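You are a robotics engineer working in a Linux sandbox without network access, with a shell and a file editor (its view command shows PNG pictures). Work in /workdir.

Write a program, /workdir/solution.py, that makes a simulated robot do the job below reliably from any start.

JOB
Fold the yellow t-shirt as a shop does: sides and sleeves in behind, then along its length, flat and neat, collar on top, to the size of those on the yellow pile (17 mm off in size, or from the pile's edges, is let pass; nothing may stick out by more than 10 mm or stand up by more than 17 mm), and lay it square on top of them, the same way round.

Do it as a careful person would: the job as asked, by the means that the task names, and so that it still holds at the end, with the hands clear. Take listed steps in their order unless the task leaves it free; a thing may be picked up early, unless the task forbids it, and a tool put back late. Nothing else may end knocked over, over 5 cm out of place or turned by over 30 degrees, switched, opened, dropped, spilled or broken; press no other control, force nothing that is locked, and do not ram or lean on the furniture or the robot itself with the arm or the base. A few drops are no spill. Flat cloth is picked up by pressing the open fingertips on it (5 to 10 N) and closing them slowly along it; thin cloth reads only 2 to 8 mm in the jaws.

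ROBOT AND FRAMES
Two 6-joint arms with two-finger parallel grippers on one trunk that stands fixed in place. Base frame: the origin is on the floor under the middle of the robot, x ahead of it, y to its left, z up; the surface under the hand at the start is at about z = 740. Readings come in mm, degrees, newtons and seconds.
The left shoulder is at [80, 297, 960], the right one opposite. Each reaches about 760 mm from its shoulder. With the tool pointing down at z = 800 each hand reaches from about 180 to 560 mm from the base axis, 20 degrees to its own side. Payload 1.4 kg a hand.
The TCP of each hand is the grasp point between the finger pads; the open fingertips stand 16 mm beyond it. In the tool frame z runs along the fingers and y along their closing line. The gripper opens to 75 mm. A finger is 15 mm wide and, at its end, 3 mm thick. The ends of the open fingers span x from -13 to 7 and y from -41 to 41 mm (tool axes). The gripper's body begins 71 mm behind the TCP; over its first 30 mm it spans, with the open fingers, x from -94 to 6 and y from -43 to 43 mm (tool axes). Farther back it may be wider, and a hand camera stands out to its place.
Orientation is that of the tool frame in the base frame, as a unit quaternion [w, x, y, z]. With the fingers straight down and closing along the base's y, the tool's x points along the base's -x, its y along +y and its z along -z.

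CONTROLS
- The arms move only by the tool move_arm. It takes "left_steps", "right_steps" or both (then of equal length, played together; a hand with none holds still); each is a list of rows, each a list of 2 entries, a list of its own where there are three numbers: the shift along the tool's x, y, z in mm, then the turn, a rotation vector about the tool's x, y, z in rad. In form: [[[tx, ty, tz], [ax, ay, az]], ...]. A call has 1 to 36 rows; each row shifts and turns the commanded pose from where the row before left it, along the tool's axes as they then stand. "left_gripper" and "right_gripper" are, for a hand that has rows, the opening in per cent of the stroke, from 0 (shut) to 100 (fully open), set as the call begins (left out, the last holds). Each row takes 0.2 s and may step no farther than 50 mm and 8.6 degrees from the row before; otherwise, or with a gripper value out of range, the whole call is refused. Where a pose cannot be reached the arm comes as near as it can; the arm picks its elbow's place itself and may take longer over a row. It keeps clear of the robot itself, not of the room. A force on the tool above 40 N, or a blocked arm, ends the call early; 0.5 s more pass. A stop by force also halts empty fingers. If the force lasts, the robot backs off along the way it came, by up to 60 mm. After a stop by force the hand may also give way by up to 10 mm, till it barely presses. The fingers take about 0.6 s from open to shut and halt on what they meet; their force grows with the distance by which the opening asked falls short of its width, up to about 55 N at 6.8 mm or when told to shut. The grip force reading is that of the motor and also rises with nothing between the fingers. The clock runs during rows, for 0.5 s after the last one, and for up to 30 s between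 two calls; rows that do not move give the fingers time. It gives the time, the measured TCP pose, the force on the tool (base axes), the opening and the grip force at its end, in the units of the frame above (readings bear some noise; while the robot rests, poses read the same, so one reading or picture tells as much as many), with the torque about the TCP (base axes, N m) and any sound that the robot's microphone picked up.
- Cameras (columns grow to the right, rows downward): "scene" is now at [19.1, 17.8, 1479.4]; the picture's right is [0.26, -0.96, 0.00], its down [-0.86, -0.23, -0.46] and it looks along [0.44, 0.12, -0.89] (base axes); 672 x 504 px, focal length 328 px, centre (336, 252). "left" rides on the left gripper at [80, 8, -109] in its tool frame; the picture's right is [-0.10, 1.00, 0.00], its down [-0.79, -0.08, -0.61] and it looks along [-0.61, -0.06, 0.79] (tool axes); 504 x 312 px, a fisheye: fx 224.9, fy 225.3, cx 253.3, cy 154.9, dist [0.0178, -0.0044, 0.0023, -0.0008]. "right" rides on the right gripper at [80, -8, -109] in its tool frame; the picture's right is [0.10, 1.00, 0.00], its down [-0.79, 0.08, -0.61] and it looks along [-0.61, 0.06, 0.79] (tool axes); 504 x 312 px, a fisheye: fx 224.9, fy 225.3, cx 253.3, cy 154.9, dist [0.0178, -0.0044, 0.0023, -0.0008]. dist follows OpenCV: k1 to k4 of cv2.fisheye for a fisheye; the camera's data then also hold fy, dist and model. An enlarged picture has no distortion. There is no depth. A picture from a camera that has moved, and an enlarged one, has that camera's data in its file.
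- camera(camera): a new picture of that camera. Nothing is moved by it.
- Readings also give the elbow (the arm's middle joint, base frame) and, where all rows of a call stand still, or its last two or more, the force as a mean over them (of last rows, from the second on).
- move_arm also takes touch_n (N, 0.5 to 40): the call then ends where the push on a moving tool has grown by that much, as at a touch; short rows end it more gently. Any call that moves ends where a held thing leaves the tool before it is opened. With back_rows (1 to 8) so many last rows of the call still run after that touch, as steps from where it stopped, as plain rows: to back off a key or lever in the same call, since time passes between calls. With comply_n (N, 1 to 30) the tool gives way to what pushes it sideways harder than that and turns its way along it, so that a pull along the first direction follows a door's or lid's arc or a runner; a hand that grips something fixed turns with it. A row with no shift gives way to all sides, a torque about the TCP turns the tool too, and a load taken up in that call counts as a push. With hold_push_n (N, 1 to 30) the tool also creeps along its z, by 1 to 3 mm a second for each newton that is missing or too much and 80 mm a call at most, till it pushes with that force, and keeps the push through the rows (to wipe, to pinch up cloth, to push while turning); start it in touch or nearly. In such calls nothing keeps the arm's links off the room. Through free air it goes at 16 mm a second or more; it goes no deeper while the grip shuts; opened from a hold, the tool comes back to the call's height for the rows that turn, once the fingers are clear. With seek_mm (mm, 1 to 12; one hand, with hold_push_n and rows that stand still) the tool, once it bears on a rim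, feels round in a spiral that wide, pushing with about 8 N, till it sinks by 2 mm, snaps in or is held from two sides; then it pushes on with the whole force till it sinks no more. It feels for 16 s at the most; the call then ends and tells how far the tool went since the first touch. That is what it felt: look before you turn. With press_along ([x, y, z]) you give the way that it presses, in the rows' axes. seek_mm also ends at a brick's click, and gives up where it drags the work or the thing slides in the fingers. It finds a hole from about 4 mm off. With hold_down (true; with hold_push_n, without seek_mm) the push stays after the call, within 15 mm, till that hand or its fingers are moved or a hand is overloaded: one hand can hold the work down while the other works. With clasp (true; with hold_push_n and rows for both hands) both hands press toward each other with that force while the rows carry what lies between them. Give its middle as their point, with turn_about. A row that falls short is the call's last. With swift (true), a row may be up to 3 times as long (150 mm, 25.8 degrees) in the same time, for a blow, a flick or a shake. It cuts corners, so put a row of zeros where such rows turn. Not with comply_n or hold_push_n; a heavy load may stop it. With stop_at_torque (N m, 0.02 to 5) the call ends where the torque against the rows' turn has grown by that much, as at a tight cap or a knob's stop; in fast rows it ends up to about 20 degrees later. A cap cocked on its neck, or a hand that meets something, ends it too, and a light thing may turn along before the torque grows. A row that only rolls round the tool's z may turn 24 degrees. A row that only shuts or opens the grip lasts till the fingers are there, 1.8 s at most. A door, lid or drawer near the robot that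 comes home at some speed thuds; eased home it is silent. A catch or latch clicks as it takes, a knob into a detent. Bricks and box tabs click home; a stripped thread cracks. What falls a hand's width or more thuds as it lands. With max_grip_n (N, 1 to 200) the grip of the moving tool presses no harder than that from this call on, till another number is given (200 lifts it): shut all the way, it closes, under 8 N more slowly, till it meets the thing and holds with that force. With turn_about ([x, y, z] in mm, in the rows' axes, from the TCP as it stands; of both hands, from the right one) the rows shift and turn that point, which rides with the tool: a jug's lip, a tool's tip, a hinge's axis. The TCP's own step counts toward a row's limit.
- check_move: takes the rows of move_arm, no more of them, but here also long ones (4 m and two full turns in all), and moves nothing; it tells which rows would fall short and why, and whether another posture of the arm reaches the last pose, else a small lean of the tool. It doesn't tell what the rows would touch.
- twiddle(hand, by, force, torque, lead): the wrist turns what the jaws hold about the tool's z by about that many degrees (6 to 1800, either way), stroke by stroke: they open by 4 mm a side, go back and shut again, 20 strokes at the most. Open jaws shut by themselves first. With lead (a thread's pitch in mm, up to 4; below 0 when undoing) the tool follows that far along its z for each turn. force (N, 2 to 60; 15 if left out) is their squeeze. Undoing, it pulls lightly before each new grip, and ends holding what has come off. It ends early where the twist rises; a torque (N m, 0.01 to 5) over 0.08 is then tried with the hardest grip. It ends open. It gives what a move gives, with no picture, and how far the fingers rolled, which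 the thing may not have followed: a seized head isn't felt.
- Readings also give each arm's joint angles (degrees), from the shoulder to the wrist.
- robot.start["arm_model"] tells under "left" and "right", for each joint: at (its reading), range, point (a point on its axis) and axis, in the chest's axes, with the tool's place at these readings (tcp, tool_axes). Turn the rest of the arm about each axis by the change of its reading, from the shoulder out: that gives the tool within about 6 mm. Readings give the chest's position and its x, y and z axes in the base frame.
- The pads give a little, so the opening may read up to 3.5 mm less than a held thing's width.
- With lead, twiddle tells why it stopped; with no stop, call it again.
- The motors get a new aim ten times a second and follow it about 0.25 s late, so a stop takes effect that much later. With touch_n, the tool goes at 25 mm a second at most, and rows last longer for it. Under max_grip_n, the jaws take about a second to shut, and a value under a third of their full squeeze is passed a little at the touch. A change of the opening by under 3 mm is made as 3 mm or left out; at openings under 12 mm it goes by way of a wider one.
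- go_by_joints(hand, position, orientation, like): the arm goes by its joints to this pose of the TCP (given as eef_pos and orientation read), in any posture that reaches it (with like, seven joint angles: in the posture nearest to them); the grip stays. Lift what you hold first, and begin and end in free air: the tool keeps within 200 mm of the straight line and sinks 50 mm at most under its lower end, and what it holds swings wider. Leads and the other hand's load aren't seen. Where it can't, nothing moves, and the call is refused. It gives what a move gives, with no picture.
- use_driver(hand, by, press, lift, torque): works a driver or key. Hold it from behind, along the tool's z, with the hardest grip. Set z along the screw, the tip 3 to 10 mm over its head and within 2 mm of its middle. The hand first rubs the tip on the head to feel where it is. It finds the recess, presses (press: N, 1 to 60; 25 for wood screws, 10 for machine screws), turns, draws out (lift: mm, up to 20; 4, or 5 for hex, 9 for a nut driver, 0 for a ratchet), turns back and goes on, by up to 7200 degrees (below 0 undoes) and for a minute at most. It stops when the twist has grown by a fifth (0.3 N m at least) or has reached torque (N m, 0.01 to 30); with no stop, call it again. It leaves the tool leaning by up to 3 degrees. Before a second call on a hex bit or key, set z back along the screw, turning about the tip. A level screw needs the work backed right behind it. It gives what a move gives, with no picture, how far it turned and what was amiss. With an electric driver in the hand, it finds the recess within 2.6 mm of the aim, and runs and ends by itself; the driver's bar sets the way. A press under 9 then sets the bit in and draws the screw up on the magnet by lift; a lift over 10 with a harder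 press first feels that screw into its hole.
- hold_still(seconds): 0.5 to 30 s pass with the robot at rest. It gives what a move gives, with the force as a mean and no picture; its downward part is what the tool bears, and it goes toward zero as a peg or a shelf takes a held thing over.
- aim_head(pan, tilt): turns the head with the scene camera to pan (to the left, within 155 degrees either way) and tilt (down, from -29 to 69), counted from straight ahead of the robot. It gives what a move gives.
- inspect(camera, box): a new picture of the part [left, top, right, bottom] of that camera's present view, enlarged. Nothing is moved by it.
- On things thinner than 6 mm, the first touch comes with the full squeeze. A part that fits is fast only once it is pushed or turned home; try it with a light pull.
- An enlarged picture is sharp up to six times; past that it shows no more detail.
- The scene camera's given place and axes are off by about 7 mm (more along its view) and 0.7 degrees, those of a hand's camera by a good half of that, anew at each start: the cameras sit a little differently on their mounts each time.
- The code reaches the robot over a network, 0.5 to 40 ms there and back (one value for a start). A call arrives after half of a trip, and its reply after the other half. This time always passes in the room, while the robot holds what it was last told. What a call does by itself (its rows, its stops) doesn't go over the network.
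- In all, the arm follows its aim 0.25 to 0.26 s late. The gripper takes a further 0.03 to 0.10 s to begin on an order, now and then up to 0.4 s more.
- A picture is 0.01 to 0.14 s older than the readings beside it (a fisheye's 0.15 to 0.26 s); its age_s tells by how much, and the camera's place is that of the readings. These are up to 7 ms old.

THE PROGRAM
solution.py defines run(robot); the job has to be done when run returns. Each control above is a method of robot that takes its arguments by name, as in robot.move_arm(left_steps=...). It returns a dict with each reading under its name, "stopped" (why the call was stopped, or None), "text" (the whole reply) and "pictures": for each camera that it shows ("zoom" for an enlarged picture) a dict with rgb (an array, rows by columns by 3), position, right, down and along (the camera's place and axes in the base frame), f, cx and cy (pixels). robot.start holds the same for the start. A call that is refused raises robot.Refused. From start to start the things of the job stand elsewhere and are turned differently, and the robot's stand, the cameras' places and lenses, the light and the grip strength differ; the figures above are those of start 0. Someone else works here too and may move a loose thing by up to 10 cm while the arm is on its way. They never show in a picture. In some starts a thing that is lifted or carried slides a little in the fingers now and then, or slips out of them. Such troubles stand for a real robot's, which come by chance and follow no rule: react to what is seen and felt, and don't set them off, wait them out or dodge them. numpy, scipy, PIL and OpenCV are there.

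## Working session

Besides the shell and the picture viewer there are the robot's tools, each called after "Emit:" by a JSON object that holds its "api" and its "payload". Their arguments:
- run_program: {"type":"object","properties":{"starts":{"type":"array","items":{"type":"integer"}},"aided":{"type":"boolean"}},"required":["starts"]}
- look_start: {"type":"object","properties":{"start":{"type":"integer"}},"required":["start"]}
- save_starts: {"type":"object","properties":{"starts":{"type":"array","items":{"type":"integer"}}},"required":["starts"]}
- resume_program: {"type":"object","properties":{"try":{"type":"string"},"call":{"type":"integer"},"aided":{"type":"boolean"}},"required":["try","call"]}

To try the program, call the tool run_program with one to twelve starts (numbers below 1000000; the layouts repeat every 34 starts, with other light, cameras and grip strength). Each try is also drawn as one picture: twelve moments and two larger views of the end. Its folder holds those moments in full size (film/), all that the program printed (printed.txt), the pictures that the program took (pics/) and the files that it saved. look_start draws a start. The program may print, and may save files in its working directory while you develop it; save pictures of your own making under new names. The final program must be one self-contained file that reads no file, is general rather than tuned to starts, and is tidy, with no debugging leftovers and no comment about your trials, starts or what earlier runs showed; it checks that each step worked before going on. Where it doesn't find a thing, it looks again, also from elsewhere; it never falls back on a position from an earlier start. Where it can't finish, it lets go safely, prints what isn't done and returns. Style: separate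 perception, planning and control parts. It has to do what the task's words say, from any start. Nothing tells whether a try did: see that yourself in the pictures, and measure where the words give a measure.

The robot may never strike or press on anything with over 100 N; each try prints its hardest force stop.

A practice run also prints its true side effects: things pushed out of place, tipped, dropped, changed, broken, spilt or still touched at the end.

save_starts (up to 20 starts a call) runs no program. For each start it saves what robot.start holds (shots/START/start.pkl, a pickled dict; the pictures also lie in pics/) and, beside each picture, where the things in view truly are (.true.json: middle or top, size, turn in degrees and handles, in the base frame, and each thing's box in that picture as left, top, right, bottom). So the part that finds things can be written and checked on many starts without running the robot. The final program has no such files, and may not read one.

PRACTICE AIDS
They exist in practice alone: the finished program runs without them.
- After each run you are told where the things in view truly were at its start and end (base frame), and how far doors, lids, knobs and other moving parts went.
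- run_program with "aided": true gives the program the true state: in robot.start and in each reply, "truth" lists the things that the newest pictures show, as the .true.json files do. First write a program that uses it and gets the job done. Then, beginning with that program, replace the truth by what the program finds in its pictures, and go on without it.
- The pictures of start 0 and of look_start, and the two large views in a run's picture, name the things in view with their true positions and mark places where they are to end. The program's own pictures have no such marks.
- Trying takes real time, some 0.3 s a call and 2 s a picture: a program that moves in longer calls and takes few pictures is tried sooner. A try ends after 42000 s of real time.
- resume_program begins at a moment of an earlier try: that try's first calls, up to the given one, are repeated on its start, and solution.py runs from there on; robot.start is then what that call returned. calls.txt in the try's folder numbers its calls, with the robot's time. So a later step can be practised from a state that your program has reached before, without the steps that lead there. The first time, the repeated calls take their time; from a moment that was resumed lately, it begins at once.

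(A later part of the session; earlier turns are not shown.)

```bash
cd /workdir/dev; cat tops.py; python3 tops.py 015 3,4,5,6 400; cat ../runs/015_start0/log.txt | cut -c1-260
```

```text
import sys,glob,os,numpy as np,cv2
from viz import sheet
from PIL import Image
# tops.py RUN names(comma) width [starts]
runs=sorted(glob.glob(f'/workdir/runs/{sys.argv[1]}_start*'),key=lambda p:int(p.split('start')[-1].split('_')[0]))
if len(sys.argv)>4: runs=[r for r in runs if r.split('start')[-1] in sys.argv[4].split(',')]
names=sys.argv[2].split(','); w=int(sys.argv[3]); ims=[]
runs=[r for r in runs if any(os.path.exists(f'{r}/top_{n}.png') for n in names)]
for r in runs:
    for n in names:
        f=f'{r}/top_{n}.png'
        i=np.array(Image.open(f).convert('RGB')) if os.path.exists(f) else np.zeros((560,560,3),np.uint8)
        i=cv2.resize(i,(w,int(w*i.shape[0]/i.shape[1])),interpolation=cv2.INTER_AREA); cv2.putText(i,r.split('start')[-1]+':'+n,(3,14),0,.5,(255,255,255),2); cv2.putText(i,r.split('start')[-1]+':'+n,(3,14),0,.5,(0,0,0),1); ims.append(i)
cols=max(1,1700//w//len(names))*len(names)
sheet(ims,'/tmp/a.png',cols)
  TRUTH top 748 own [[270, 345, 742], [243, 13, 742], [581, -100, 743], [621, 403, 743]] neck [689, 145, 742] corners [[243, 13, 742], [581, -100, 743], [621, 403, 743], [270, 345, 742]]
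  SLAB [367, -370, 771] 20 tilt 0
  SLAB [375, -361, 750] 18 tilt 0
0: shift [3.1 0.5] -0.2 share 1.00 strain 0.2
  costs right [97 20  2  2  2  3  3  2]
  hold right (30, -135) heading -60.0
  costs left [21 15  4  2  2  1  1  1]
  hold left (362, 165) heading 20.0
  right sees: change [  7.4 -15.7   3.9] [-0.9 -2.5  2.7] share 1.00 n 648 surprise 7
  left sees: change [-11.5  -3.1   1.7] [-0.5  0.9  1. ] share 1.00 n 500 surprise 2
[press] t=16.1 real=75 gap=156
    r tip=[267.6  40.2 746. ] e=[-2.1  4.2 17.9] h/l/t=-58/-9/0 F=[ 0.2 -3.7 12.7] o=40.1
    l tip=[619.4 303.5 743.4] e=[ 6.7 -2.3 18.4] h/l/t=21/21/-1 F=[-2.7 -0.5  7.2] o=40.1
  landed {'right': (array([-1. , 11.2,  3.5]), 3.0), 'left': (array([ 4.2, -3. ,  1.6]), 3.4)}
[laid] t=23.9 real=421 gap=224
    r tip=[535.7 -35.9 753.8] e=[-0.7  2.4  3.8] h/l/t=26/16/1 F=[-5.7 -2.1  1.7] o=2.9
    l tip=[296.1 331.3 748.1] e=[-7.3  0.2 -1.9] h/l/t=106/19/1 F=[ 2.9  0.2 -1.7] o=3.2
  TRUTH top 763 own [[237, -8, 742], [553, -48, 742], [693, 255, 742], [230, 355, 748]] neck [458, 381, 742] corners [[237, -8, 742], [553, -48, 742], [693, 255, 742], [220, 348, 748]]
  SLAB [367, -370, 771] 20 tilt 0
  SLAB [375, -361, 750] 18 tilt 0
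1: shift [11.9 22.2] 0.4 share 0.98 strain 0.7
  under left heading 82 costs [ 0  3  3  7  6  0  4  3 13  6]
  under right heading 82 costs [  1   4   4   7   7  64 134  24 217  11]
  left sees: change [-1.8 -3.1 -2.7] [-0.2  0.3 -0.6] share 0.92 n 538 surprise 3
  right sees: change [-4.5  9.6  0.2] [ 1.2  1.8 -0.3] share 0.86 n 463 surprise 16
[press] t=41.5 real=559 gap=144
    l tip=[355.2 353.3 740.2] e=[-4.7 -0.   9.7] h/l/t=82/8/0 F=[-2.1 -0.4 13.4] o=40.3
    r tip=[307.9  -4.  750.3] e=[-2.2 -2.9 22. ] h/l/t=82/7/0 F=[-1.1 -2.4 16.9] o=39.7
  landed {'left': (array([-0.9,  0.5, -1.8]), 4.0), 'right': (array([-1.5, -0.4,  8.1]), 3.2)}
[laid] t=50.4 real=908 gap=141
    l tip=[300.4 363.7 751.6] e=[-3.4  0.1 -2.4] h/l/t=82/8/1 F=[ 3.1 -0.8 -2. ] o=4.0
    r tip=[257.8  -2.2 752.8] e=[ 4.9 -5.6 -1.2] h/l/t=82/6/-1 F=[1.1 1.1 9.5] o=3.0
  TRUTH top 761 own [[289, -23, 742], [490, -49, 742], [624, 279, 742], [424, 296, 741]] neck [386, 394, 742] corners [[247, -12, 742], [490, -49, 742], [624, 279, 742], [300, 393, 741]]
  SLAB [367, -370, 771] 20 tilt 0
  SLAB [375, -361, 750] 18 tilt 0
2: shift [-6.6  4. ] 0.9 share 1.00 strain 0.3
  near edge [85. 85. 83. 82. 81. 80. 79. 81. 83. 82.]
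  under left heading -97 costs [ 0  3  3  6  6  0  3  3 13  6]
  under right heading 83 costs [  0   3   3   6   6  34  87  13 160   9]
  left sees: change [ 0.3 -5.9 -1. ] [ 1.2 -1.1  1.3] share 0.77 n 569 surprise 25
  right sees: change [-3.6 -4.1 -6. ] [-0.7  0.6 -0.4] share 0.61 n 311 surprise 7
[press] t=67.1 real=1056 gap=194
    l tip=[462.3 341.  739.9] e=[-2.9 -0.2 12. ] h/l/t=-96/8/-0 F=[-1.8  0.   9.3] o=39.9
    r tip=[420.2 -22.3 746.9] e=[ 0.3 -1.1 19.9] h/l/t=84/8/-0 F=[-2.5 -2.  10.9] o=40.3
  landed {'left': (array([-1.5, -0.1, -2.1]), 3.0), 'right': (array([0.5, 0.6, 4.6]), 2.1)}
[laid] t=75.3 real=1394 gap=200
    l tip=[459.3 344.2 752.2] e=[-0.7  0.  -1.8] h/l/t=-96/8/-0 F=[-3.4  0.7  0.5] o=3.0
    r tip=[411.9 -22.9 753.3] e=[-4.3 -0.2 -0.7] h/l/t=84/9/1 F=[-3.6 -2.8  0.8] o=2.1
  TRUTH top 776 own [[292, -17, 742], [343, -5, 742], [343, 322, 745], [434, 294, 741]] neck [393, 398, 742] corners [[253, -9, 750], [415, -37, 749], [487, 373, 753], [314, 398, 747]]
  SLAB [367, -370, 771] 20 tilt 0
  SLAB [375, -361, 750] 18 tilt 0
PILE [ 357.9 -372.8] 20.8 share 1.00
  push 0 75 -20 stance 1 -0 from [ 357.9 -372.8] 20.8 to 424-338j 34.3
  STOP stopped in row 4 (right hand): the force on the tool passed its limit at 40 N (the readings are from after the stop); the commanded pose is now the measured one
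  deeper ['right']
[press] t=92.1 real=1464 gap=532
    r tip=[ 234.2 -444.1  741.5] e=[-0.8 -0.2  5.5] h/l/t=20/18/-0 F=[-1.7 -0.6  9.9] o=60.0
  right touch: off 1.5 sd 1.7
[pushed] t=95.1 real=1473 gap=529
    r tip=[ 331.9 -424.3  751.5] e=[-6.9 -3.7  4.5] h/l/t=34/25/1 F=[-4.6  0.3  5.9] o=60.0
  TRUTH top 776 own [[292, -17, 742], [343, -5, 742], [343, 322, 745], [434, 294, 741]] neck [393, 398, 742] corners [[253, -9, 750], [415, -37, 749], [487, 373, 753], [314, 398, 747]]
PILE [ 416.8 -346.2] 31.5 share 1.00
  push 1 31 40 stance -1 0 from [ 416.8 -346.2] 31.5 to 403-318j 20.4
[press] t=107.8 real=1498 gap=529
    r tip=[ 450.7 -470.7  747.4] e=[ 4.2  0.3 18.8] h/l/t=-58/-19/1 F=[-5.1  2.8  7.5] o=60.0
  right touch: off 7.4 sd 2.8
[pushed] t=109.9 real=1503 gap=529
    r tip=[ 395.9 -422.8  744. ] e=[-4.8  3.2 -3. ] h/l/t=-69/-31/-1 F=[ 4.1 -1.8 -0.9] o=60.0
  TRUTH top 776 own [[292, -17, 742], [343, -5, 742], [343, 322, 745], [434, 294, 741]] neck [393, 398, 742] corners [[253, -9, 750], [415, -37, 749], [487, 373, 753], [314, 398, 747]]
PILE [ 396.4 -307.2] 24.4 share 1.00
  TRUTH top 776 own [[292, -17, 742], [343, -5, 742], [343, 322, 745], [434, 294, 741]] neck [393, 398, 742] corners [[253, -9, 750], [415, -37, 749], [487, 373, 753], [314, 398, 747]]
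3: at [325.4 -24.9] 80.4 shift [7.  2.7] -2.9 left [79. 82. 85. 84. 82. 82. 81. 84. 86. 89.] right [-84. -83. -82. -81. -81. -85. -84. -84. -85. -84.] end [401. 412. 416. 424. 415. 411. 410. 411. 414. 418.]
VARIANT opening 36 inside 12 pitch 0 first 100 again 0
  pair cost 3.8 left [269.  86. 742.] -111/0 right [411.  62. 742.] -78/-16 gap (1.4757323236514954, 42.13966059248496)
  left sees: change [ 5.4 -0.7 -1.4] [ 0.2  0.1 -0.1] share 0.93 n 491 surprise 6
  right sees: change [-6.7 -0.1 -7.8] [-1.2  0.5  1. ] share 0.97 n 580 surprise 10
  deeper ['right']
[press] t=127.5 real=1606 gap=56
    l tip=[269.5  93.2 741.4] e=[ 0.3  7.1 10.7] h/l/t=-111/-1/1 F=[-1.7  0.9 15.1] o=35.7
    r tip=[409.9  67.  735.7] e=[ 0.9  7.1 16.3] h/l/t=-73/-29/1 F=[-3.8 -2.7  5.4] o=36.3
  landed {'left': (array([12.1,  1. , -1. ]), 4.2), 'right': (array([ 1. ,  6.2, -7.5]), 2.9)}
  got {'left': array([ 3. , 62.3]), 'right': array([  6.3, -69.9])} edges {'left': 86.0, 'right': -82.0}
[top] t=132.1 real=1800 gap=43
    l tip=[283.2 114.5 861.5] e=[6.4 1.3 1.5] h/l/t=-113/-1/2 F=[ 0.7 -0.3 -1.9] o=4.0
    r tip=[411.5  91.4 864.9] e=[-7.2  2.3  4.9] h/l/t=-71/-21/-1 F=[ 0.3  1.4 -2.5] o=2.9
  TRUTH top 889 own [[259, 69, 781], [422, 42, 796], [336, 294, 745], [428, 271, 741]] neck [383, 374, 742] corners [[260, 41, 816], [422, 4, 865], [479, 353, 751], [304, 370, 743]]
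  SLAB [408, -303, 771] 24 tilt 0
  SLAB [405, -300, 750] 21 tilt 0
[laid] t=134.8 real=1902 gap=34
    l tip=[259.5 -20.8 760.6] e=[ 6.1  4.1 -1.4] h/l/t=-110/2/2 F=[-1.5  2.7  0.9] o=4.0
    r tip=[387.4 -47.  762. ] e=[-7.9  1.9 -0. ] h/l/t=-77/-16/-1 F=[ 2.8  1.1 -1.3] o=2.9
  TRUTH top 785 own [[251, 1, 742], [412, -19, 742], [329, 208, 745], [419, 176, 741]] neck [384, 282, 742] corners [[228, -47, 748], [398, -107, 742], [478, 251, 752], [304, 286, 745]]
4: at [300.6 -97.5] 76.6 shift [-53.7  12.3] -3.8 left [ 57. 101. 110.  82.  72.  78.  81.  83.  87.  89.] right [ -86. -101.  -87.  -83.  -81.  -82.  -84.  -83.  -83.  -84.] end [ 83. 372. 377. 388. 377. 374. 372. 373. 375. 381.]
  pair cost 2.9 left [275.  81. 742.] -125/-8 right [409.  49. 742.] 66/8 gap (0.35064826555482786, 36.684840868344)
  left sees: change [1.4 0.6 2.2] [-0.3 -0.5  0.5] share 0.54 n 389 surprise 8
  right sees: change [4.5 2.6 2.7] [ 0.8 -1.  -0.9] share 0.50 n 352 surprise 8
[press] t=158.4 real=2102 gap=33
    l tip=[282.8  86.1 744.6] e=[ 7.4  4.8 14.2] h/l/t=-126/-5/2 F=[-4.5  2.7 14. ] o=35.7
    r tip=[406.7  47.5 740.7] e=[-0.9 -1.  14.4] h/l/t=66/9/-0 F=[-3.  -2.8  2.7] o=35.7
  landed {'left': (array([18.9, -3.9,  2.2]), 3.6), 'right': (array([-1.4, -1.6, -1.2]), 3.6)}
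  got {'left': array([ 0.6, 46.7]), 'right': array([ -1.8, -70. ])} edges {'left': 78.0, 'right': -83.0}
  path 445 angles [ 77.  87.  96. 101. 103. 102.  99.  91.  78.  60.  42.  29.]
[top] t=164.2 real=2432 gap=36
    l tip=[291.6 -55.1 830.8] e=[ 1.5 -0.4 -4.2] h/l/t=-104/3/12 F=[-1.7  3.2  0.3] o=3.6
    r tip=[418.4 -32.4 837.3] e=[-5.6 -2.   2.3] h/l/t=90/29/10 F=[-4.4 -1.4 -0.6] o=3.4
  TRUTH top 855 own [[260, -25, 742], [426, -45, 742], [307, 38, 752], [394, 37, 741]] neck [329, 128, 742] corners [[232, -74, 753], [407, -132, 742], [426, 141, 749], [275, 132, 747]]
  SLAB [408, -303, 771] 24 tilt 0
  SLAB [405, -300, 750] 21 tilt 0
[laid] t=171.7 real=2790 gap=50
    l tip=[ 276.7 -293.   797.6] e=[-0.8 -0.9  3.6] h/l/t=-185/-4/21 F=[-2.1  5.   0.8] o=3.4
    r tip=[ 329.9 -409.   794.2] e=[-3.8  6.9  0.2] h/l/t=14/7/2 F=[0.9 1.6 1.1] o=3.4
  TRUTH top 826 own [[352, -172, 742], [411, -322, 798], [381, -232, 791], [438, -306, 793]] neck [464, -223, 767] corners [[258, -263, 771], [312, -410, 791], [508, -312, 784], [406, -168, 758]]
  SLAB [398, -350, 771] 14 tilt 0
[end] t=183.1 real=2898 gap=466
    l tip=[ 155.3  543.6 1000.4] e=[5.3 3.6 0.4] h/l/t=69/11/-1 F=[1.3 2.7 1.4] o=35.5
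    r tip=[  88.6 -537.5 1003.5] e=[-1.4  2.5  3.5] h/l/t=-82/9/-0 F=[ 0.8 -0.7 -2.3] o=36.5
```

View /tmp/a.png

```text
read_image /tmp/a.png failed: ret.returncode=1, ret.stderr=b'convert: the picture is 1600x7644 pixels; each side may be at most 4096\n'
```

```bash
cd /workdir/dev; cat viz.py; cat dbg.py; python3 tops.py 015 3,4,5,6 200; python3 -c "
from PIL import Image; print(Image.open('/tmp/a.png').size)"
```

```text
import numpy as np, cv2, json, glob, os, sys
from PIL import Image
def load(p):
    d=json.load(open(p.replace('.png','.json'))); d={k:(np.array(v) if isinstance(v,list) else v) for k,v in d.items()}
    d['rgb']=np.array(Image.open(p).convert('RGB')); return d
def project(c,P):
    d=np.asarray(P,float)-c['position']; x,y,z=d@c['right'],d@c['down'],d@c['along']
    if c.get('model')=='fisheye':
        r=np.hypot(x,y)+1e-9; th=np.arctan2(r,z); k=c['dist']; td=th*(1+k[0]*th**2+k[1]*th**4+k[2]*th**6+k[3]*th**8)
        return np.stack([c['cx']+c['f']*td*x/r,c['cy']+c['fy']*td*y/r],-1)
    return np.stack([c['cx']+c['f']*x/z,c['cy']+c['f']*y/z],-1)
def top(c,x0=100,x1=900,y0=-700,y1=600,z=742,s=1.0,grid=True):
    X,Y=np.meshgrid(np.arange(x1,x0,-s),np.arange(y1,y0,-s),indexing='ij')
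    uv=project(c,np.stack([X,Y,np.full_like(X,z)],-1)).astype(np.float32)
    im=cv2.remap(c['rgb'],uv[...,0]-.5,uv[...,1]-.5,cv2.INTER_LINEAR)
    if grid:
        for x in range(-200,1300,100):
            for y in range(-1000,1000,100):
                cv2.drawMarker(im,(int((y1-y)/s),int((x1-x)/s)),(0,0,255),cv2.MARKER_CROSS,7)
            cv2.putText(im,str(x),(0,int((x1-x)/s)),0,.4,(0,0,255))
        for y in range(-1000,1000,100): cv2.putText(im,str(y),(int((y1-y)/s),10),0,.4,(0,0,255))
    return im
def sheet(ims,out,cols=3,w=None):
    ims=[np.array(Image.open(i).convert('RGB')) if isinstance(i,str) else i for i in ims]
    if w: ims=[cv2.resize(i,(w,int(i.shape[0]*w/i.shape[1])),interpolation=cv2.INTER_AREA) for i in ims]
    W=max(i.shape[1] for i in ims);H=max(i.shape[0] for i in ims);rows=(len(ims)+cols-1)//cols
    S=np.zeros((rows*H,cols*W,3),np.uint8)
    for k,i in enumerate(ims): S[k//cols*H:k//cols*H+i.shape[0],k%cols*W:k%cols*W+i.shape[1]]=i
    Image.fromarray(S).save(out)
def last(): return sorted(glob.glob('/workdir/runs/*'),key=lambda p:int(os.path.basename(p).split('_')[0]))[-1]
if __name__=='__main__':
    # viz.py run pattern cols width [from to]
    run=last() if sys.argv[1]=='last' else glob.glob('/workdir/runs/'+sys.argv[1]+'*')[0]
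    fs=sorted(glob.glob(run+'/'+sys.argv[2])); fs=[f for f in fs if '/000_' not in f]
    if len(sys.argv)>5: fs=eval('fs['+sys.argv[5]+']')
    ims=[]
    for f in fs:
        i=np.array(Image.open(f).convert('RGB')); cv2.putText(i,os.path.basename(f)[:-4],(4,18),0,.6,(255,255,0),2); ims.append(i)
    sheet(ims,'/tmp/a.png',int(sys.argv[3]),int(sys.argv[4])); print(len(fs))
def ray(c,u,v):
    x=(u-c['cx'])/c['f']; y=(v-c['cy'])/c.get('fy',c['f'])
    if c.get('model')=='fisheye':
        td=np.hypot(x,y); th=td; k=c['dist']
        for _ in range(8): th=td/(1+k[0]*th**2+k[1]*th**4+k[2]*th**6+k[3]*th**8)
        d=np.array([x/td*np.sin(th),y/td*np.sin(th),np.cos(th)])
    else: d=np.array([x,y,1.])
    d=d[0]*c['right']+d[1]*c['down']+d[2]*c['along']; return d/np.linalg.norm(d)
def tri(obs):
    A=np.zeros((3,3));b=np.zeros(3)
    for c,u,v in obs:
        d=ray(c,u,v);M=np.eye(3)-np.outer(d,d);A+=M;b+=M@c['position']
    return np.linalg.solve(A,b)
def onplane(c,u,v,z):
    d=ray(c,u,v); return c['position']+d*(z-c['position'][2])/d[2]

import os, time, pickle, json
_T0 = time.time()
START = int(os.getcwd().split("start")[-1].split("_")[0]) if "start" in os.path.basename(os.getcwd()) else 0
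VAR = START // 34
np.set_printoptions(precision=1, suppress=True, linewidth=170)
def note(text):
    with open("log.txt", "a") as f: f.write(text + "\n")
def state(m, tag, hands=("left", "right")):
    s = f"[{tag}] t={m.reply['t']:.1f} real={time.time()-_T0:.0f} gap={m.clearance({}):.0f}"
    for h in hands:
        a = m.arms[h]; g = a.chain.goal(a.q, a.goal.heading)
        s += f"\n    {h[0]} tip={a.tip.round(1)} e={(a.tip-a.goal.tip).round(1)} h/l/t={g.heading:.0f}/{g.lean:.0f}/{g.tilt:.0f} F={a.force} o={a.opening}"
    note(s)
def keep(name, view, frame, polys=(), z=745, u=(-60, 500), v=(-280, 280)):
    U, V = np.meshgrid(np.arange(u[1], u[0], -1.0), np.arange(v[1], v[0], -1.0), indexing="ij")
    px = view.cameras[-1].project(np.dstack([frame.at(U, V), np.full(U.shape, z)])).astype(np.float32)
    im = cv2.remap(view.cameras[-1].rgb, px[..., 0], px[..., 1], cv2.INTER_LINEAR)
    for poly in polys:
        l = frame.local(poly)
        for a, b in zip(l, np.roll(l, -1, 0)):
            for p in np.linspace(a, b, max(2, int(np.linalg.norm(a - b) / 6))): cv2.circle(im, (int(round(v[1] - p[1])), int(round(u[1] - p[0]))), 1, (0, 0, 255), -1)
    cv2.imwrite(f"top_{name}.png", im[..., ::-1])
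def rect(frame, u0, u1, half=94.5): return frame.at(np.array([u0, u0, u1, u1], float), np.array([half, -half, -half, half]))
(1600, 1908)
```

View /tmp/a.png

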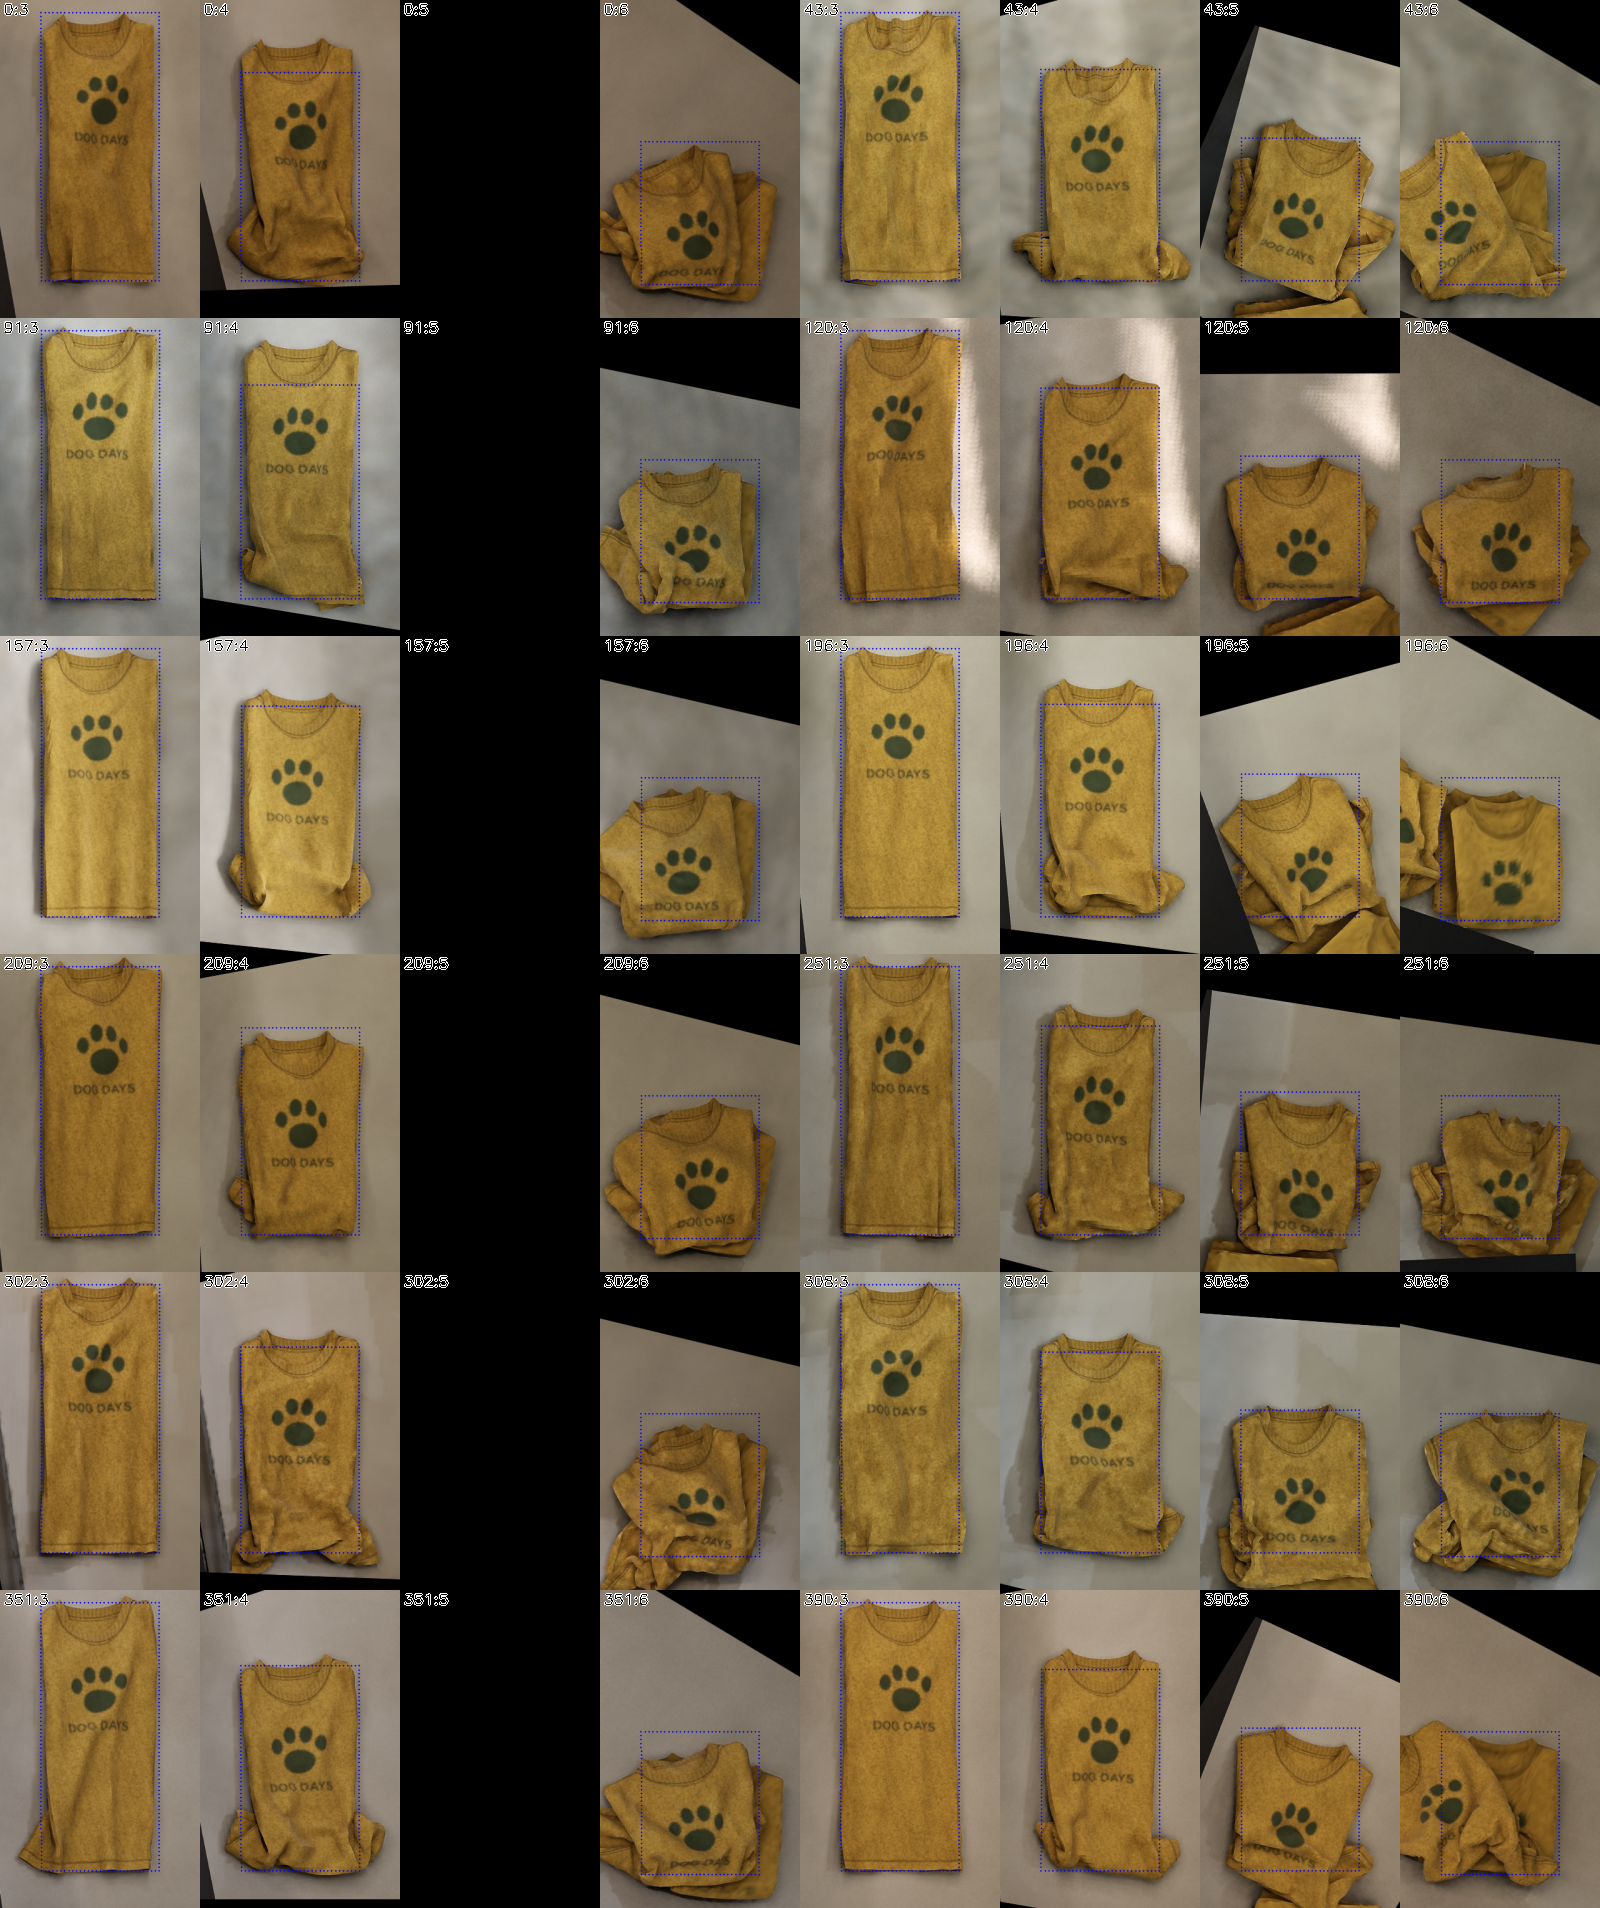

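```bash
cd /workdir
cd dev; cat zs.py; ls ../runs/013_start*/top_* | head -8; ls ../runs/011_start*/top_* | head -8; cat p9.py; sed -n 1,264p job2.py
```

```text
import sys,glob,numpy as np,cv2
from viz import sheet
from PIL import Image
# zs.py RUN starts indices width cols [pattern]
ims=[];w=int(sys.argv[4]);pat=sys.argv[6] if len(sys.argv)>6 else 'pics/*zoom.png'
for s in sys.argv[2].split(','):
    fs=sorted(glob.glob(f'/workdir/runs/{sys.argv[1]}_start{s}*/{pat}'))
    for k in sys.argv[3].split(','):
        i=np.array(Image.open(fs[int(k)]).convert('RGB')); i=cv2.resize(i,(w,w*i.shape[0]//i.shape[1]),interpolation=cv2.INTER_AREA)
        cv2.putText(i,f'{s}:{k}',(3,14),0,.5,(255,255,255),2); cv2.putText(i,f'{s}:{k}',(3,14),0,.5,(0,0,0),1); ims.append(i)
sheet(ims,'/tmp/a.png',int(sys.argv[5]))
../runs/013_start0/top_0.png
../runs/013_start0/top_1.png
../runs/013_start0/top_2.png
../runs/013_start0/top_3.png
../runs/013_start0/top_4.png
../runs/013_start0/top_5.png
../runs/013_start113/top_0.png
../runs/013_start113/top_1.png
../runs/011_start0/top_0.png
../runs/011_start0/top_1.png
../runs/011_start0/top_2.png
../runs/011_start0/top_3.png
../runs/011_start0/top_4.png
../runs/011_start0/top_5.png
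../runs/011_start113/top_0.png
../runs/011_start113/top_1.png

def run(robot):
    J = Job(robot); m = J.m
    view = J.look(); F, share = find_flat_shirt(view)
    Q, share = find_pile(view, F.at(*OUTLINE.T))
    def shape_of(F, outline, name):
        view = J.look(rect(F, -60, 500, 300)); mask = view.blob(rect(F, 0, 400))
        s = Shape(view.contour(mask), F, outline)
        note(f"{name}: shift {F.local(s.frame.origin)} {s.frame.angle - F.angle:.1f} share {s.share:.2f} strain {s.strain:.1f}")
        keep(name, view, s.frame, [s.at(*along_outline(outline, 10).T)])
        return s, mask, view.grid.distance(mask)
    s, mask, field = shape_of(F, OUTLINE, "0")
    T = centred((490, 165), -88, 432)
    J.turn(s, T, field)
    s, mask, field = shape_of(T, OUTLINE, "1")
    hem, shoulder = 86, 97
    G = centred((510, 175), -115, 432)
    J.flip(s, G, hem, shoulder, field, taut=[8, 16][VAR // 4 % 2])
    s, mask, field = shape_of(G, half_outline(hem, shoulder), "2")
    F = s.frame
    u, v = side_edge(J.view, mask, F, 1, (10, 400)); line = line_fit(u, v); note(f"  far edge {v[::43]}")
    J.fold_over(s, lambda u: np.polyval(line, u) - np.interp(u, (0, 400), (172, 190)), field, margin=[18, 26][VAR % 2], sweep_z=[10, 16][VAR // 2 % 2])
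    strip = rect(F, 0, 430, 110)
    def pile(Q, other):
        J.look(rect(Q, -120, 350, 220))
        Q, share = find_pile(J.view, other); note(f"PILE {Q.at(114.5, 0)} {Q.angle:.1f} share {share:.2f}"); return Q
    home = Q = pile(Q, strip)
    miss = workplace(F)
    for attempt in range(3):
        plan = plan_push(m.chains["right"], Q, miss)
        if plan is None: break
        Q = pile(J.push(Q, *plan), strip)
    view = J.look(rect(F, -60, 500, 250), 748); mask = view.blob(rect(F, 0, 400)) & (view.grid.fill(rect(Q, -25, 240, 125)) == 0)
    S = square_up(view, mask, F, 440)
    (ul, vl), (ur, vr) = side_edge(view, mask, S, 1, (10, 400)), side_edge(view, mask, S, -1, (10, 400))
    ev, eu = end_edge(view, mask, S, 1, (-85, 85)); length = np.percentile(eu, 95)
    corners = {h: (np.interp(v, ev, eu), v) for h, v in (("left", np.median(vr[-40:-10]) + 17), ("right", np.median(vl[-40:-10]) - 17))}
    note(f"3: shift {F.local(S.origin)} {S.angle - F.angle:.1f} left {vl[::43]} right {vr[::43]} length {length} corners {np.array(list(corners.values())).ravel()}")
    keep("3", view, S, [rect(S, 0, 428)], u=(-40, 470), v=(-140, 140))
    S = Frame(S.origin, wrap(S.angle))
    J.tow_fold(S, length, corners, Q, view.grid.distance(mask), inside=[26, 34][VAR // 3 % 2], top=[320, 260][VAR // 6 % 2])
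    view = J.look(rect(Q, -100, 330, 200), 790)
    keep("4", view, Q, [rect(Q, 0, 229)], z=792, u=(-60, 300), v=(-180, 180))
    miss = near(home.at(108, 0), home.angle)
    for attempt in range(2):
        plan = plan_push(m.chains["right"], Q, miss, 60)
        if plan is None: break
        Q = J.push(Q, *plan)
        view = J.look(rect(Q, -100, 330, 200), 790)
        keep("5", view, Q, [rect(Q, 0, 229)], z=792, u=(-60, 300), v=(-180, 180))
    state(m, "end")

PARK = {"left": Goal(np.array([150.0, 540, 1000]), 70, 10, slack=1), "right": Goal(np.array([90.0, -540, 1000]), -82, 10, slack=1)}
def above(xy, z=0.0): return np.r_[xy, TABLE_Z + z]
def wrap(degrees): return (degrees + 180) % 360 - 180
def between(a, b, shift, turn, length=432):
    mid = a.at(length / 2, 0) + shift * (b.at(length / 2, 0) - a.at(length / 2, 0))
    return centred(mid, a.angle + turn * (b.angle - a.angle), length)
def half_outline(hem, shoulder):
    """face down, with the flap on the +v side folded in"""
    return np.vstack([[(0, hem), (418, shoulder)], OUTLINE[OUTLINE[:, 1] < 80][:-1], [(0, -164.5)]])

PILE_HALF = np.array([108.0, 91.0])
PILE_RADIUS = 80.0

@dataclass
class Push:
    """A steady push on an edge of the pile (0 to 3), off its middle by the offset. The fields may be arrays."""
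    edge: int
    length: float
    offset: float

    def slide(self, middle, angle, share=1.0):
        """The pile's middle (as a complex number) and angle after this share of the push; it slides along an arc."""
        done = self.length * share
        turn = -self.offset / PILE_RADIUS ** 2 * done
        return (middle + np.exp(1j * (np.radians(angle + 90 * self.edge) + turn / 2)) * done * np.sinc(turn / 2 / np.pi),
                angle + np.degrees(turn))

    def contact(self, middle, angle, share, back=0.0):
        """Where the fingertips then are, and the way that they push (complex numbers)."""
        middle, angle = self.slide(middle, angle, share)
        way = np.exp(1j * np.radians(angle + 90 * self.edge))
        return middle + way * (1j * self.offset - PILE_HALF[self.edge % 2] - 9 - back), way

    def roomy(self, middle, angle, base, nearer):
        """Whether a hand that doesn't lean over the pile has the reach and the room for it, roughly."""
        fine = np.abs(self.offset) < PILE_HALF[1 - self.edge % 2] - 36
        for share, back in ((0.0, PUSH_START), (1.0, 0)):
            tip, way = self.contact(middle, angle, share, back)
            reach, bent = np.abs(tip - base), way / (tip - base) * np.abs(tip - base)
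            fine = fine & (reach < 485 + 100 * np.maximum(bent.real, 0) + 80 * np.abs(bent.imag)) & (reach > 190)
            for corner in (tip - way * (130 + 55j), tip - way * (130 - 55j)):
                fine = fine & ((corner.real > PLATE[1, 0] + 10) | (np.abs(corner.imag) > PLATE[1, 1] + 10))
        end = self.slide(middle, angle)[0]
        return fine & (np.real(end) > np.minimum(np.real(middle), 340) - nearer) & (np.imag(end) < -235)

    def goal(self, frame, stance, share, back=0.0, z=9.0):
        """The hand's goal; its stance is forehand (1) or backhand (-1), and a tilt."""
        middle = complex(*frame.at(PILE_HALF[0], 0))
        tip, _ = self.contact(middle, frame.angle, share, back)
        heading = wrap(frame.angle + 90 * (self.edge + 1 - stance[0])) + self.slide(middle, frame.angle, share)[1] - frame.angle
        return Goal(above((tip.real, tip.imag), z), heading, 26 * stance[0], stance[1], slack=0.05)

    def stance(self, chain, frame):
        """The best stance in which the hand doesn't lean over the pile, or None."""
        rated = []
        for side in (1, -1):
            start = self.goal(frame, (side, 0), 0)
            outward = np.sign((start.tip - chain.points[0])[:2] @ direction(start.heading + 90))
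            for tilt in (0, 11, 22):
                q, least = None, 90.0
                for share, back in ((0, PUSH_START), (0.5, 0), (1, 0)):
                    goal = self.goal(frame, (side, outward * tilt), share, back)
                    q, _ = chain.solve(goal, q)
                    got = chain.goal(q, goal.heading)
                    fits = np.linalg.norm(got.tip - goal.tip) < 2 and abs(got.tilt - goal.tilt) < 5 and abs(got.heading - goal.heading) < 7
                    least = min(least, got.lean * side if fits else -90)
                rated.append((min(least, 18) - 0.7 * tilt, least, (side, outward * tilt)))
                if least > 10: break
        return max((r for r in rated if r[1] > -4), default=[None])[-1]

PUSH_START = 22.0
def plan_push(chain, frame, miss, nearer=10):
    """The first of the one or two pushes that best bring the miss down, with its stance; None if none is worth it."""
    options = Push(*(a.ravel() for a in np.meshgrid(np.arange(4), np.r_[20:100:11, 112:330:16], np.linspace(-70, 70, 15))))
    effort = 8 + 0.05 * options.length + 6 * (options.edge % 2 == 0)
    base, middle = complex(*chain.points[0, :2]), complex(*frame.at(PILE_HALF[0], 0))
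    first = np.nonzero(options.roomy(middle, frame.angle, base, nearer))[0]
    halfway = [a[first, None] for a in options.slide(middle, frame.angle)]
    then = np.where(options.roomy(*halfway, base, nearer), effort + miss(*options.slide(*halfway)), np.inf).min(1)
    cost = effort[first] + np.minimum(miss(*halfway)[:, 0], then + 12)
    for i in np.argsort(cost)[:40]:
        if cost[i] > miss(middle, frame.angle) - 8:
            break
        push = Push(*(a[first[i]] for a in astuple(options)))
        stance = push.stance(chain, frame)
        if stance:
            return push, stance
    return None

def tow_legs(S, got, held, length, Q, top=320, hem_u=185):
    lean = {"left": 35, "right": 0}
    middle = np.mean([got[h][0] for h in got])
    def pair(xy, angle, z, slack=0.5):
        F = Frame(xy, angle)
        return {h: Goal(above(F.at(got[h][0] - middle, got[h][1] + 3 * np.sign(got[h][1])), z), angle + 90, lean[h], slack=slack) for h in HANDS}
    up, back = PILE_Z - TABLE_Z, Q.angle - 180
    tow = hem_u - (held - top) - 30
    entry = Q.at(265, 45)
    start = S.at(middle, 0)
    rest = held - hem_u
    end = 224 - (length - held) - 4
    return [[pair(start - S.u * 8, S.angle, 50), pair(start + 0.25 * (entry - start) - S.u * 40, S.angle, 200),
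             pair(entry, S.angle + 0.7 * (back - S.angle), up + top), pair(Q.at(210, 0), back, up + top)],
            [pair(Q.at(tow, 0), back, up + top)], [pair(Q.at(-8, 0), back, up + rest)],
            [pair(Q.at(end * np.sin(a) - 8 * np.cos(a), 0), back, up + 30 + (rest - 30) * np.cos(a) * (1 - 0.1 * np.sin(2 * a))) for a in np.radians([20, 40, 60, 78, 90])]]

class Job:
    def __init__(self, robot):
        self.robot, self.m = robot, Motion(robot)
        robot.aim_head(pan=-10, tilt=60)
        self.scene = None
    def zoom(self, poly, z=750):
        px = self.scene.project(np.c_[poly, np.full(len(poly), z)])
        mid, half = (px.max(0) + px.min(0)) / 2, ((px.max(0) - px.min(0)) / 2 / (4, 3)).max() * np.array([4, 3])
        half = np.minimum(half, (336, 252)); mid = np.clip(mid, half, (672, 504) - half)
        r = self.robot.inspect(camera="scene", box=[int(x) for x in np.r_[mid - half, mid + half]])
        for t in r.get("truth", []):
            if "own_corners" in t: note(f"  TRUTH top {t['top_z']} own {t['own_corners']} neck {t.get('neck')} corners {t['corners']}".replace(".0", ""))
            elif "folded" in t["name"]: note(f"  SLAB {t['centre']} {t['yaw'] + 90} tilt {t['tilt']}".replace(".0", ""))
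        return Camera(r["pictures"]["zoom"])
    def look(self, poly=None, z=CLOTH_Z):
        self.m.travel(PARK)
        if poly is None:
            self.scene = Camera(self.robot.camera(camera="scene")["pictures"]["scene"])
        self.view = View([self.scene] if poly is None else [self.zoom(poly)], z)
        return self.view
    def calibrate(self, hands, field, z=CLOTH_Z):
        for h in hands:
            cam = Camera(self.robot.camera(camera=h)["pictures"][h]); a = self.m.arms[h]
            a.learn_fingers(cam); a.learn_place(cam, self.view.grid, field, z)
    def cost(self, hand, goals):
        q, total = None, 0.0
        for goal in goals:
            q, miss = self.m.chains[hand].solve(goal, q); total += miss
        return total
    def best(self, hand, ways):
        costs = [self.cost(hand, way) for way in ways]; note(f"  costs {hand} {np.round(costs).astype(int)}")
        return ways[int(np.argmin(costs))]
    def press(self, goals, harder=0):
        m = self.m
        out = {h: (g.tip - m.chains[h].points[0]) * (1, 1, 0) for h, g in goals.items()}
        reach = {h: np.linalg.norm(o) for h, o in out.items()}
        down = {h: -UP - out[h] / reach[h] * 0.004 * max(reach[h] - 470, 0) for h in goals}
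        depth = {h: np.interp(reach[h], (200, 350, 560), (8, 13, 17)) + harder for h in goals}
        m.glide([goals, {h: g.but(down[h] * depth[h]) for h, g in goals.items()}], step=12)
        for _ in range(2):
            more = {h: depth[h] - (m.arms[h].tip[2] - m.arms[h].goal.tip[2]) for h in goals}
            more = {h: m.arms[h].goal.but(down[h] * d) for h, d in more.items() if d > 4}
            if more: note("  deeper " + str(list(more))); m.glide([more], step=12)
        state(m, "press", goals)
    def pinch(self, goals, field, opening=40, z=CLOTH_Z):
        m = self.m
        m.travel({h: g.but(UP * 70) for h, g in goals.items()}, opening)
        if field is not None: self.calibrate(goals, field, z)
        m.glide([{h: g.but(UP * 28) for h, g in goals.items()}], step=15)
        todo = dict(goals)
        for attempt in range(3):
            self.press(todo, 2 * attempt)
            m.grip(todo, 0, max_grip_n=40)
            note("  landed " + str({h: ((m.arms[h].tip - goals[h].tip).round(1), m.arms[h].opening) for h in todo}))
            todo = {h: g for h, g in todo.items() if m.arms[h].opening < 0.8}
            if not todo: return True
            note("  MISSED " + str(list(todo)))
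            m.glide([{h: g.but(UP * 22) for h, g in todo.items()}], step=15)
            m.grip(todo, opening + 10 * attempt + 10)
        return False
    def release(self, ways, opening=40, sweep=None):
        m = self.m
        state(m, "laid", ways)
        m.grip(ways, opening)
        route = [{h: m.arms[h].goal.but(sweep[h] * s + UP * sweep[h][2] * (1 - s)) for h in ways} for s in (0.15, 1)] if sweep else [{h: m.arms[h].goal for h in ways}]
        m.glide(route[:2 * bool(sweep)] + [{h: route[-1][h].but(w, slack=0.5) for h, w in ways.items()}], step=20)
    def turn(self, shape, F1, field):
        m = self.m; F0 = shape.frame
        frames = [between(F0, F1, min(1, 1.8 * s), s) for s in np.linspace(0, 1, 7)]
        def way(heading, uv, lean):
            return [Goal(above(F.at(*uv), 10 if i else 2), heading + F.angle - F0.angle, lean, slack=0.6 if i else 0) for i, F in enumerate(frames)]
        chosen = {}
        for h, holds, lean in (("left", [(30, 135)], 5), ("right", [(362, -165), (325, -205), (280, -185), (230, -135)], 20)):
            for hold in holds:
                uv = F0.local(shape.at(*hold))
                chosen[h] = self.best(h, [way(x, uv, lean)[::3] for x in range(-60, 141, 20)])
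                if self.cost(h, chosen[h]) < 25: break
            note(f"  hold {h} {hold} heading {chosen[h][0].heading}")
        self.pinch({h: w[0] for h, w in chosen.items()}, field)
        ways = {h: way(w[0].heading, F0.local(m.arms[h].tip[:2]), w[0].lean) for h, w in chosen.items()}
        m.glide([{h: w[0].but(UP * 10) for h, w in ways.items()}] + [{h: w[i] for h, w in ways.items()} for i in range(1, len(frames))], step=25)
        self.release({h: UP * 55 for h in ways})
    def flip(self, shape, G, hem, shoulder, field, taut=10, top=340):
        m = self.m; F = shape.frame
        spots = {"left": (26, -hem), "right": (394, -shoulder)}
        g = {h: Goal(above(shape.at(*spots[h]), 2), F.angle + 180, 12) for h in HANDS}
        self.pinch(g, field)
        span = np.linalg.norm((m.arms["left"].tip - m.arms["right"].tip)[:2]) + taut
        end = {"left": np.array([26, hem * 0.96]), "right": np.array([26 + span, shoulder * 0.97])}
        def line(back, z, slack=1.0):
            return {h: Goal(above(G.at(end[h][0], end[h][1] - back), z), G.angle + 180, 12, slack=slack) for h in HANDS}
        first = {h: g[h].but(np.r_[F.v * 20, 60], slack=.5) for h in HANDS}
        m.glide([first, line(335, top)], step=35)
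        state(m, "top"); self.zoom(rect(G, -60, 500, 330), 900)
        m.glide([line(250, 235), line(45, 38), line(0, 14, .5)], step=25)
        self.release({h: np.r_[G.v * 12, 55] for h in g})
    def fold_over(self, shape, edge, field, margin=20, sweep_z=12, opening=36):
        """fold the near flap over so that its edge comes to v = edge(u)"""
        m = self.m; F = shape.frame
        inside = {"left": 30, "right": margin}
        rim = {"left": (16, -164.5), "right": (329, -255)}
        g = {h: Goal(above(shape.at(*rim[h]) + F.v * (inside[h] - opening / 2), 2), F.angle + 180, 8) for h in HANDS}
        self.pinch(g, field, opening)
        got = {h: F.local(m.arms[h].tip[:2]) for h in g}; note(f"  got {got}")
        def arc(a, z=None):
            goals = {}
            for h in HANDS:
                u = got[h][0]; r = edge(u) - got[h][1]
                v = edge(u) - r * np.cos(a) - {"left": 14, "right": 16}[h] * a / np.pi
                goals[h] = replace(g[h], tip=above(F.at(u, v), z if z is not None else 8 + 0.8 * r * np.sin(a) + 22 * a / np.pi), slack=.4)
            return goals
        m.glide([arc(a) for a in np.radians([25, 55, 90, 125, 155, 175])] + [arc(np.pi, 18)], step=22)
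        self.release({h: np.r_[F.v * 12, 50] for h in g}, 24, {"left": np.r_[F.v * 30, -5], "right": np.r_[F.v * 50, sweep_z - 18]})
    def push(self, Q, push, stance):
        m = self.m; arm = m.arms["right"]
        middle, angle = push.slide(complex(*Q.at(108, 0)), Q.angle)
        note(f"  push {push.edge} {push.length:.0f} {push.offset:.0f} stance {stance[0]} {stance[1]:.0f} from {Q.at(108, 0)} {Q.angle:.1f} to {middle:.0f} {angle:.1f}")
        opening = np.interp(abs(stance[1]), (0, 11, 22), (60, 44, 28)); opening = min(opening, 2 * (PILE_HALF[1 - push.edge % 2] - 14 - abs(push.offset)))
        rise = (opening / 2 + 3) * abs(np.sin(np.radians(stance[1])))
        start = push.goal(Q, stance, 0, PUSH_START, rise)
        m.travel({"right": start.but(UP * 85)}, opening)
        m.glide([{"right": start.but(UP * 28)}], step=20)
        self.press({"right": start}, -3)
        if arm.tip[2] > start.tip[2] + 18:
            note("  BLOCKED"); m.glide([{"right": start.but(UP * 90)}]); return Q
        arm.learn_touch(start.tip[2])
        m.glide([{"right": start.but(UP * 6)}] + [{"right": push.goal(Q, stance, s, 0, rise + 7)} for s in np.linspace(0, 1, int(push.length / 20) + 2)], step=16)
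        state(m, "pushed", ["right"])
        m.glide([{"right": push.goal(Q, stance, 1, 22, 16)}, {"right": push.goal(Q, stance, 1, 40, 95).but(slack=0.5)}], step=25)
        return centred((middle.real, middle.imag), angle, 216)
    def tow_fold(self, S, length, corners, Q, field, inside=26, top=320, hem_u=185, sweep_z=26, opening=40):
        m = self.m
        lean = {"left": 35, "right": 0}
        g = {h: Goal(above(S.at(corners[h][0] - inside + opening / 2, corners[h][1]), 2), S.angle + 90, lean[h], slack=0.05) for h in HANDS}
        self.pinch(g, field, opening, 748)
        got = {h: S.local(m.arms[h].tip[:2]) for h in g}; note(f"  got {got}")
        held = np.mean([corners[h][0] for h in g]) - inside + 4
        for name, leg in zip(("lifted", "towed", "stood", "turned"), tow_legs(S, got, held, length, Q, top, hem_u)):
            m.glide(leg, step=23); state(m, name); self.zoom(rect(Q, -100, 450, 260), 830)
        self.release({h: np.r_[Q.u * 12, 50] for h in g}, 26, {h: np.r_[Q.u * 45, sweep_z - 30] for h in g})

def near(middle, angle, room=(0, 0, 0), pull=0.0):
    def miss(at, turned):
        off = np.abs([np.real(at) - middle[0], np.imag(at) - middle[1], 2 * (turned - angle)])
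        return np.sqrt(sum(np.maximum(o - r, 0) ** 2 for o, r in zip(off, np.array(room) * (1, 1, 2)))) + pull * np.sqrt((off ** 2).sum(0))
    return miss

def workplace(strip):
    """How far a place of the pile is from one where both hands can lay the strip on it."""
    def miss(at, angle):
        corner = at + np.exp(1j * np.radians(angle)) * complex(*PILE_HALF)
        local = np.abs((corner - complex(*strip.at(215, 0))) / complex(*strip.u) + 0j)
        corner = (corner - complex(*strip.at(215, 0))) / complex(*strip.u)
        gap = np.hypot(np.maximum(np.abs(corner.real) - 215, 0), np.maximum(np.abs(corner.imag) - 95, 0))
        beyond = [305 - np.real(at), np.real(at) - 450, -265 - np.imag(at), 2 * (3 - angle), 2 * (angle - 28), 2 * (62 - gap)]
        return np.sqrt(sum(np.maximum(b, 0) ** 2 for b in beyond)) + 0.12 * np.hypot(np.abs(at - (375 - 240j)), 3 * (angle - 18))
    return miss
```

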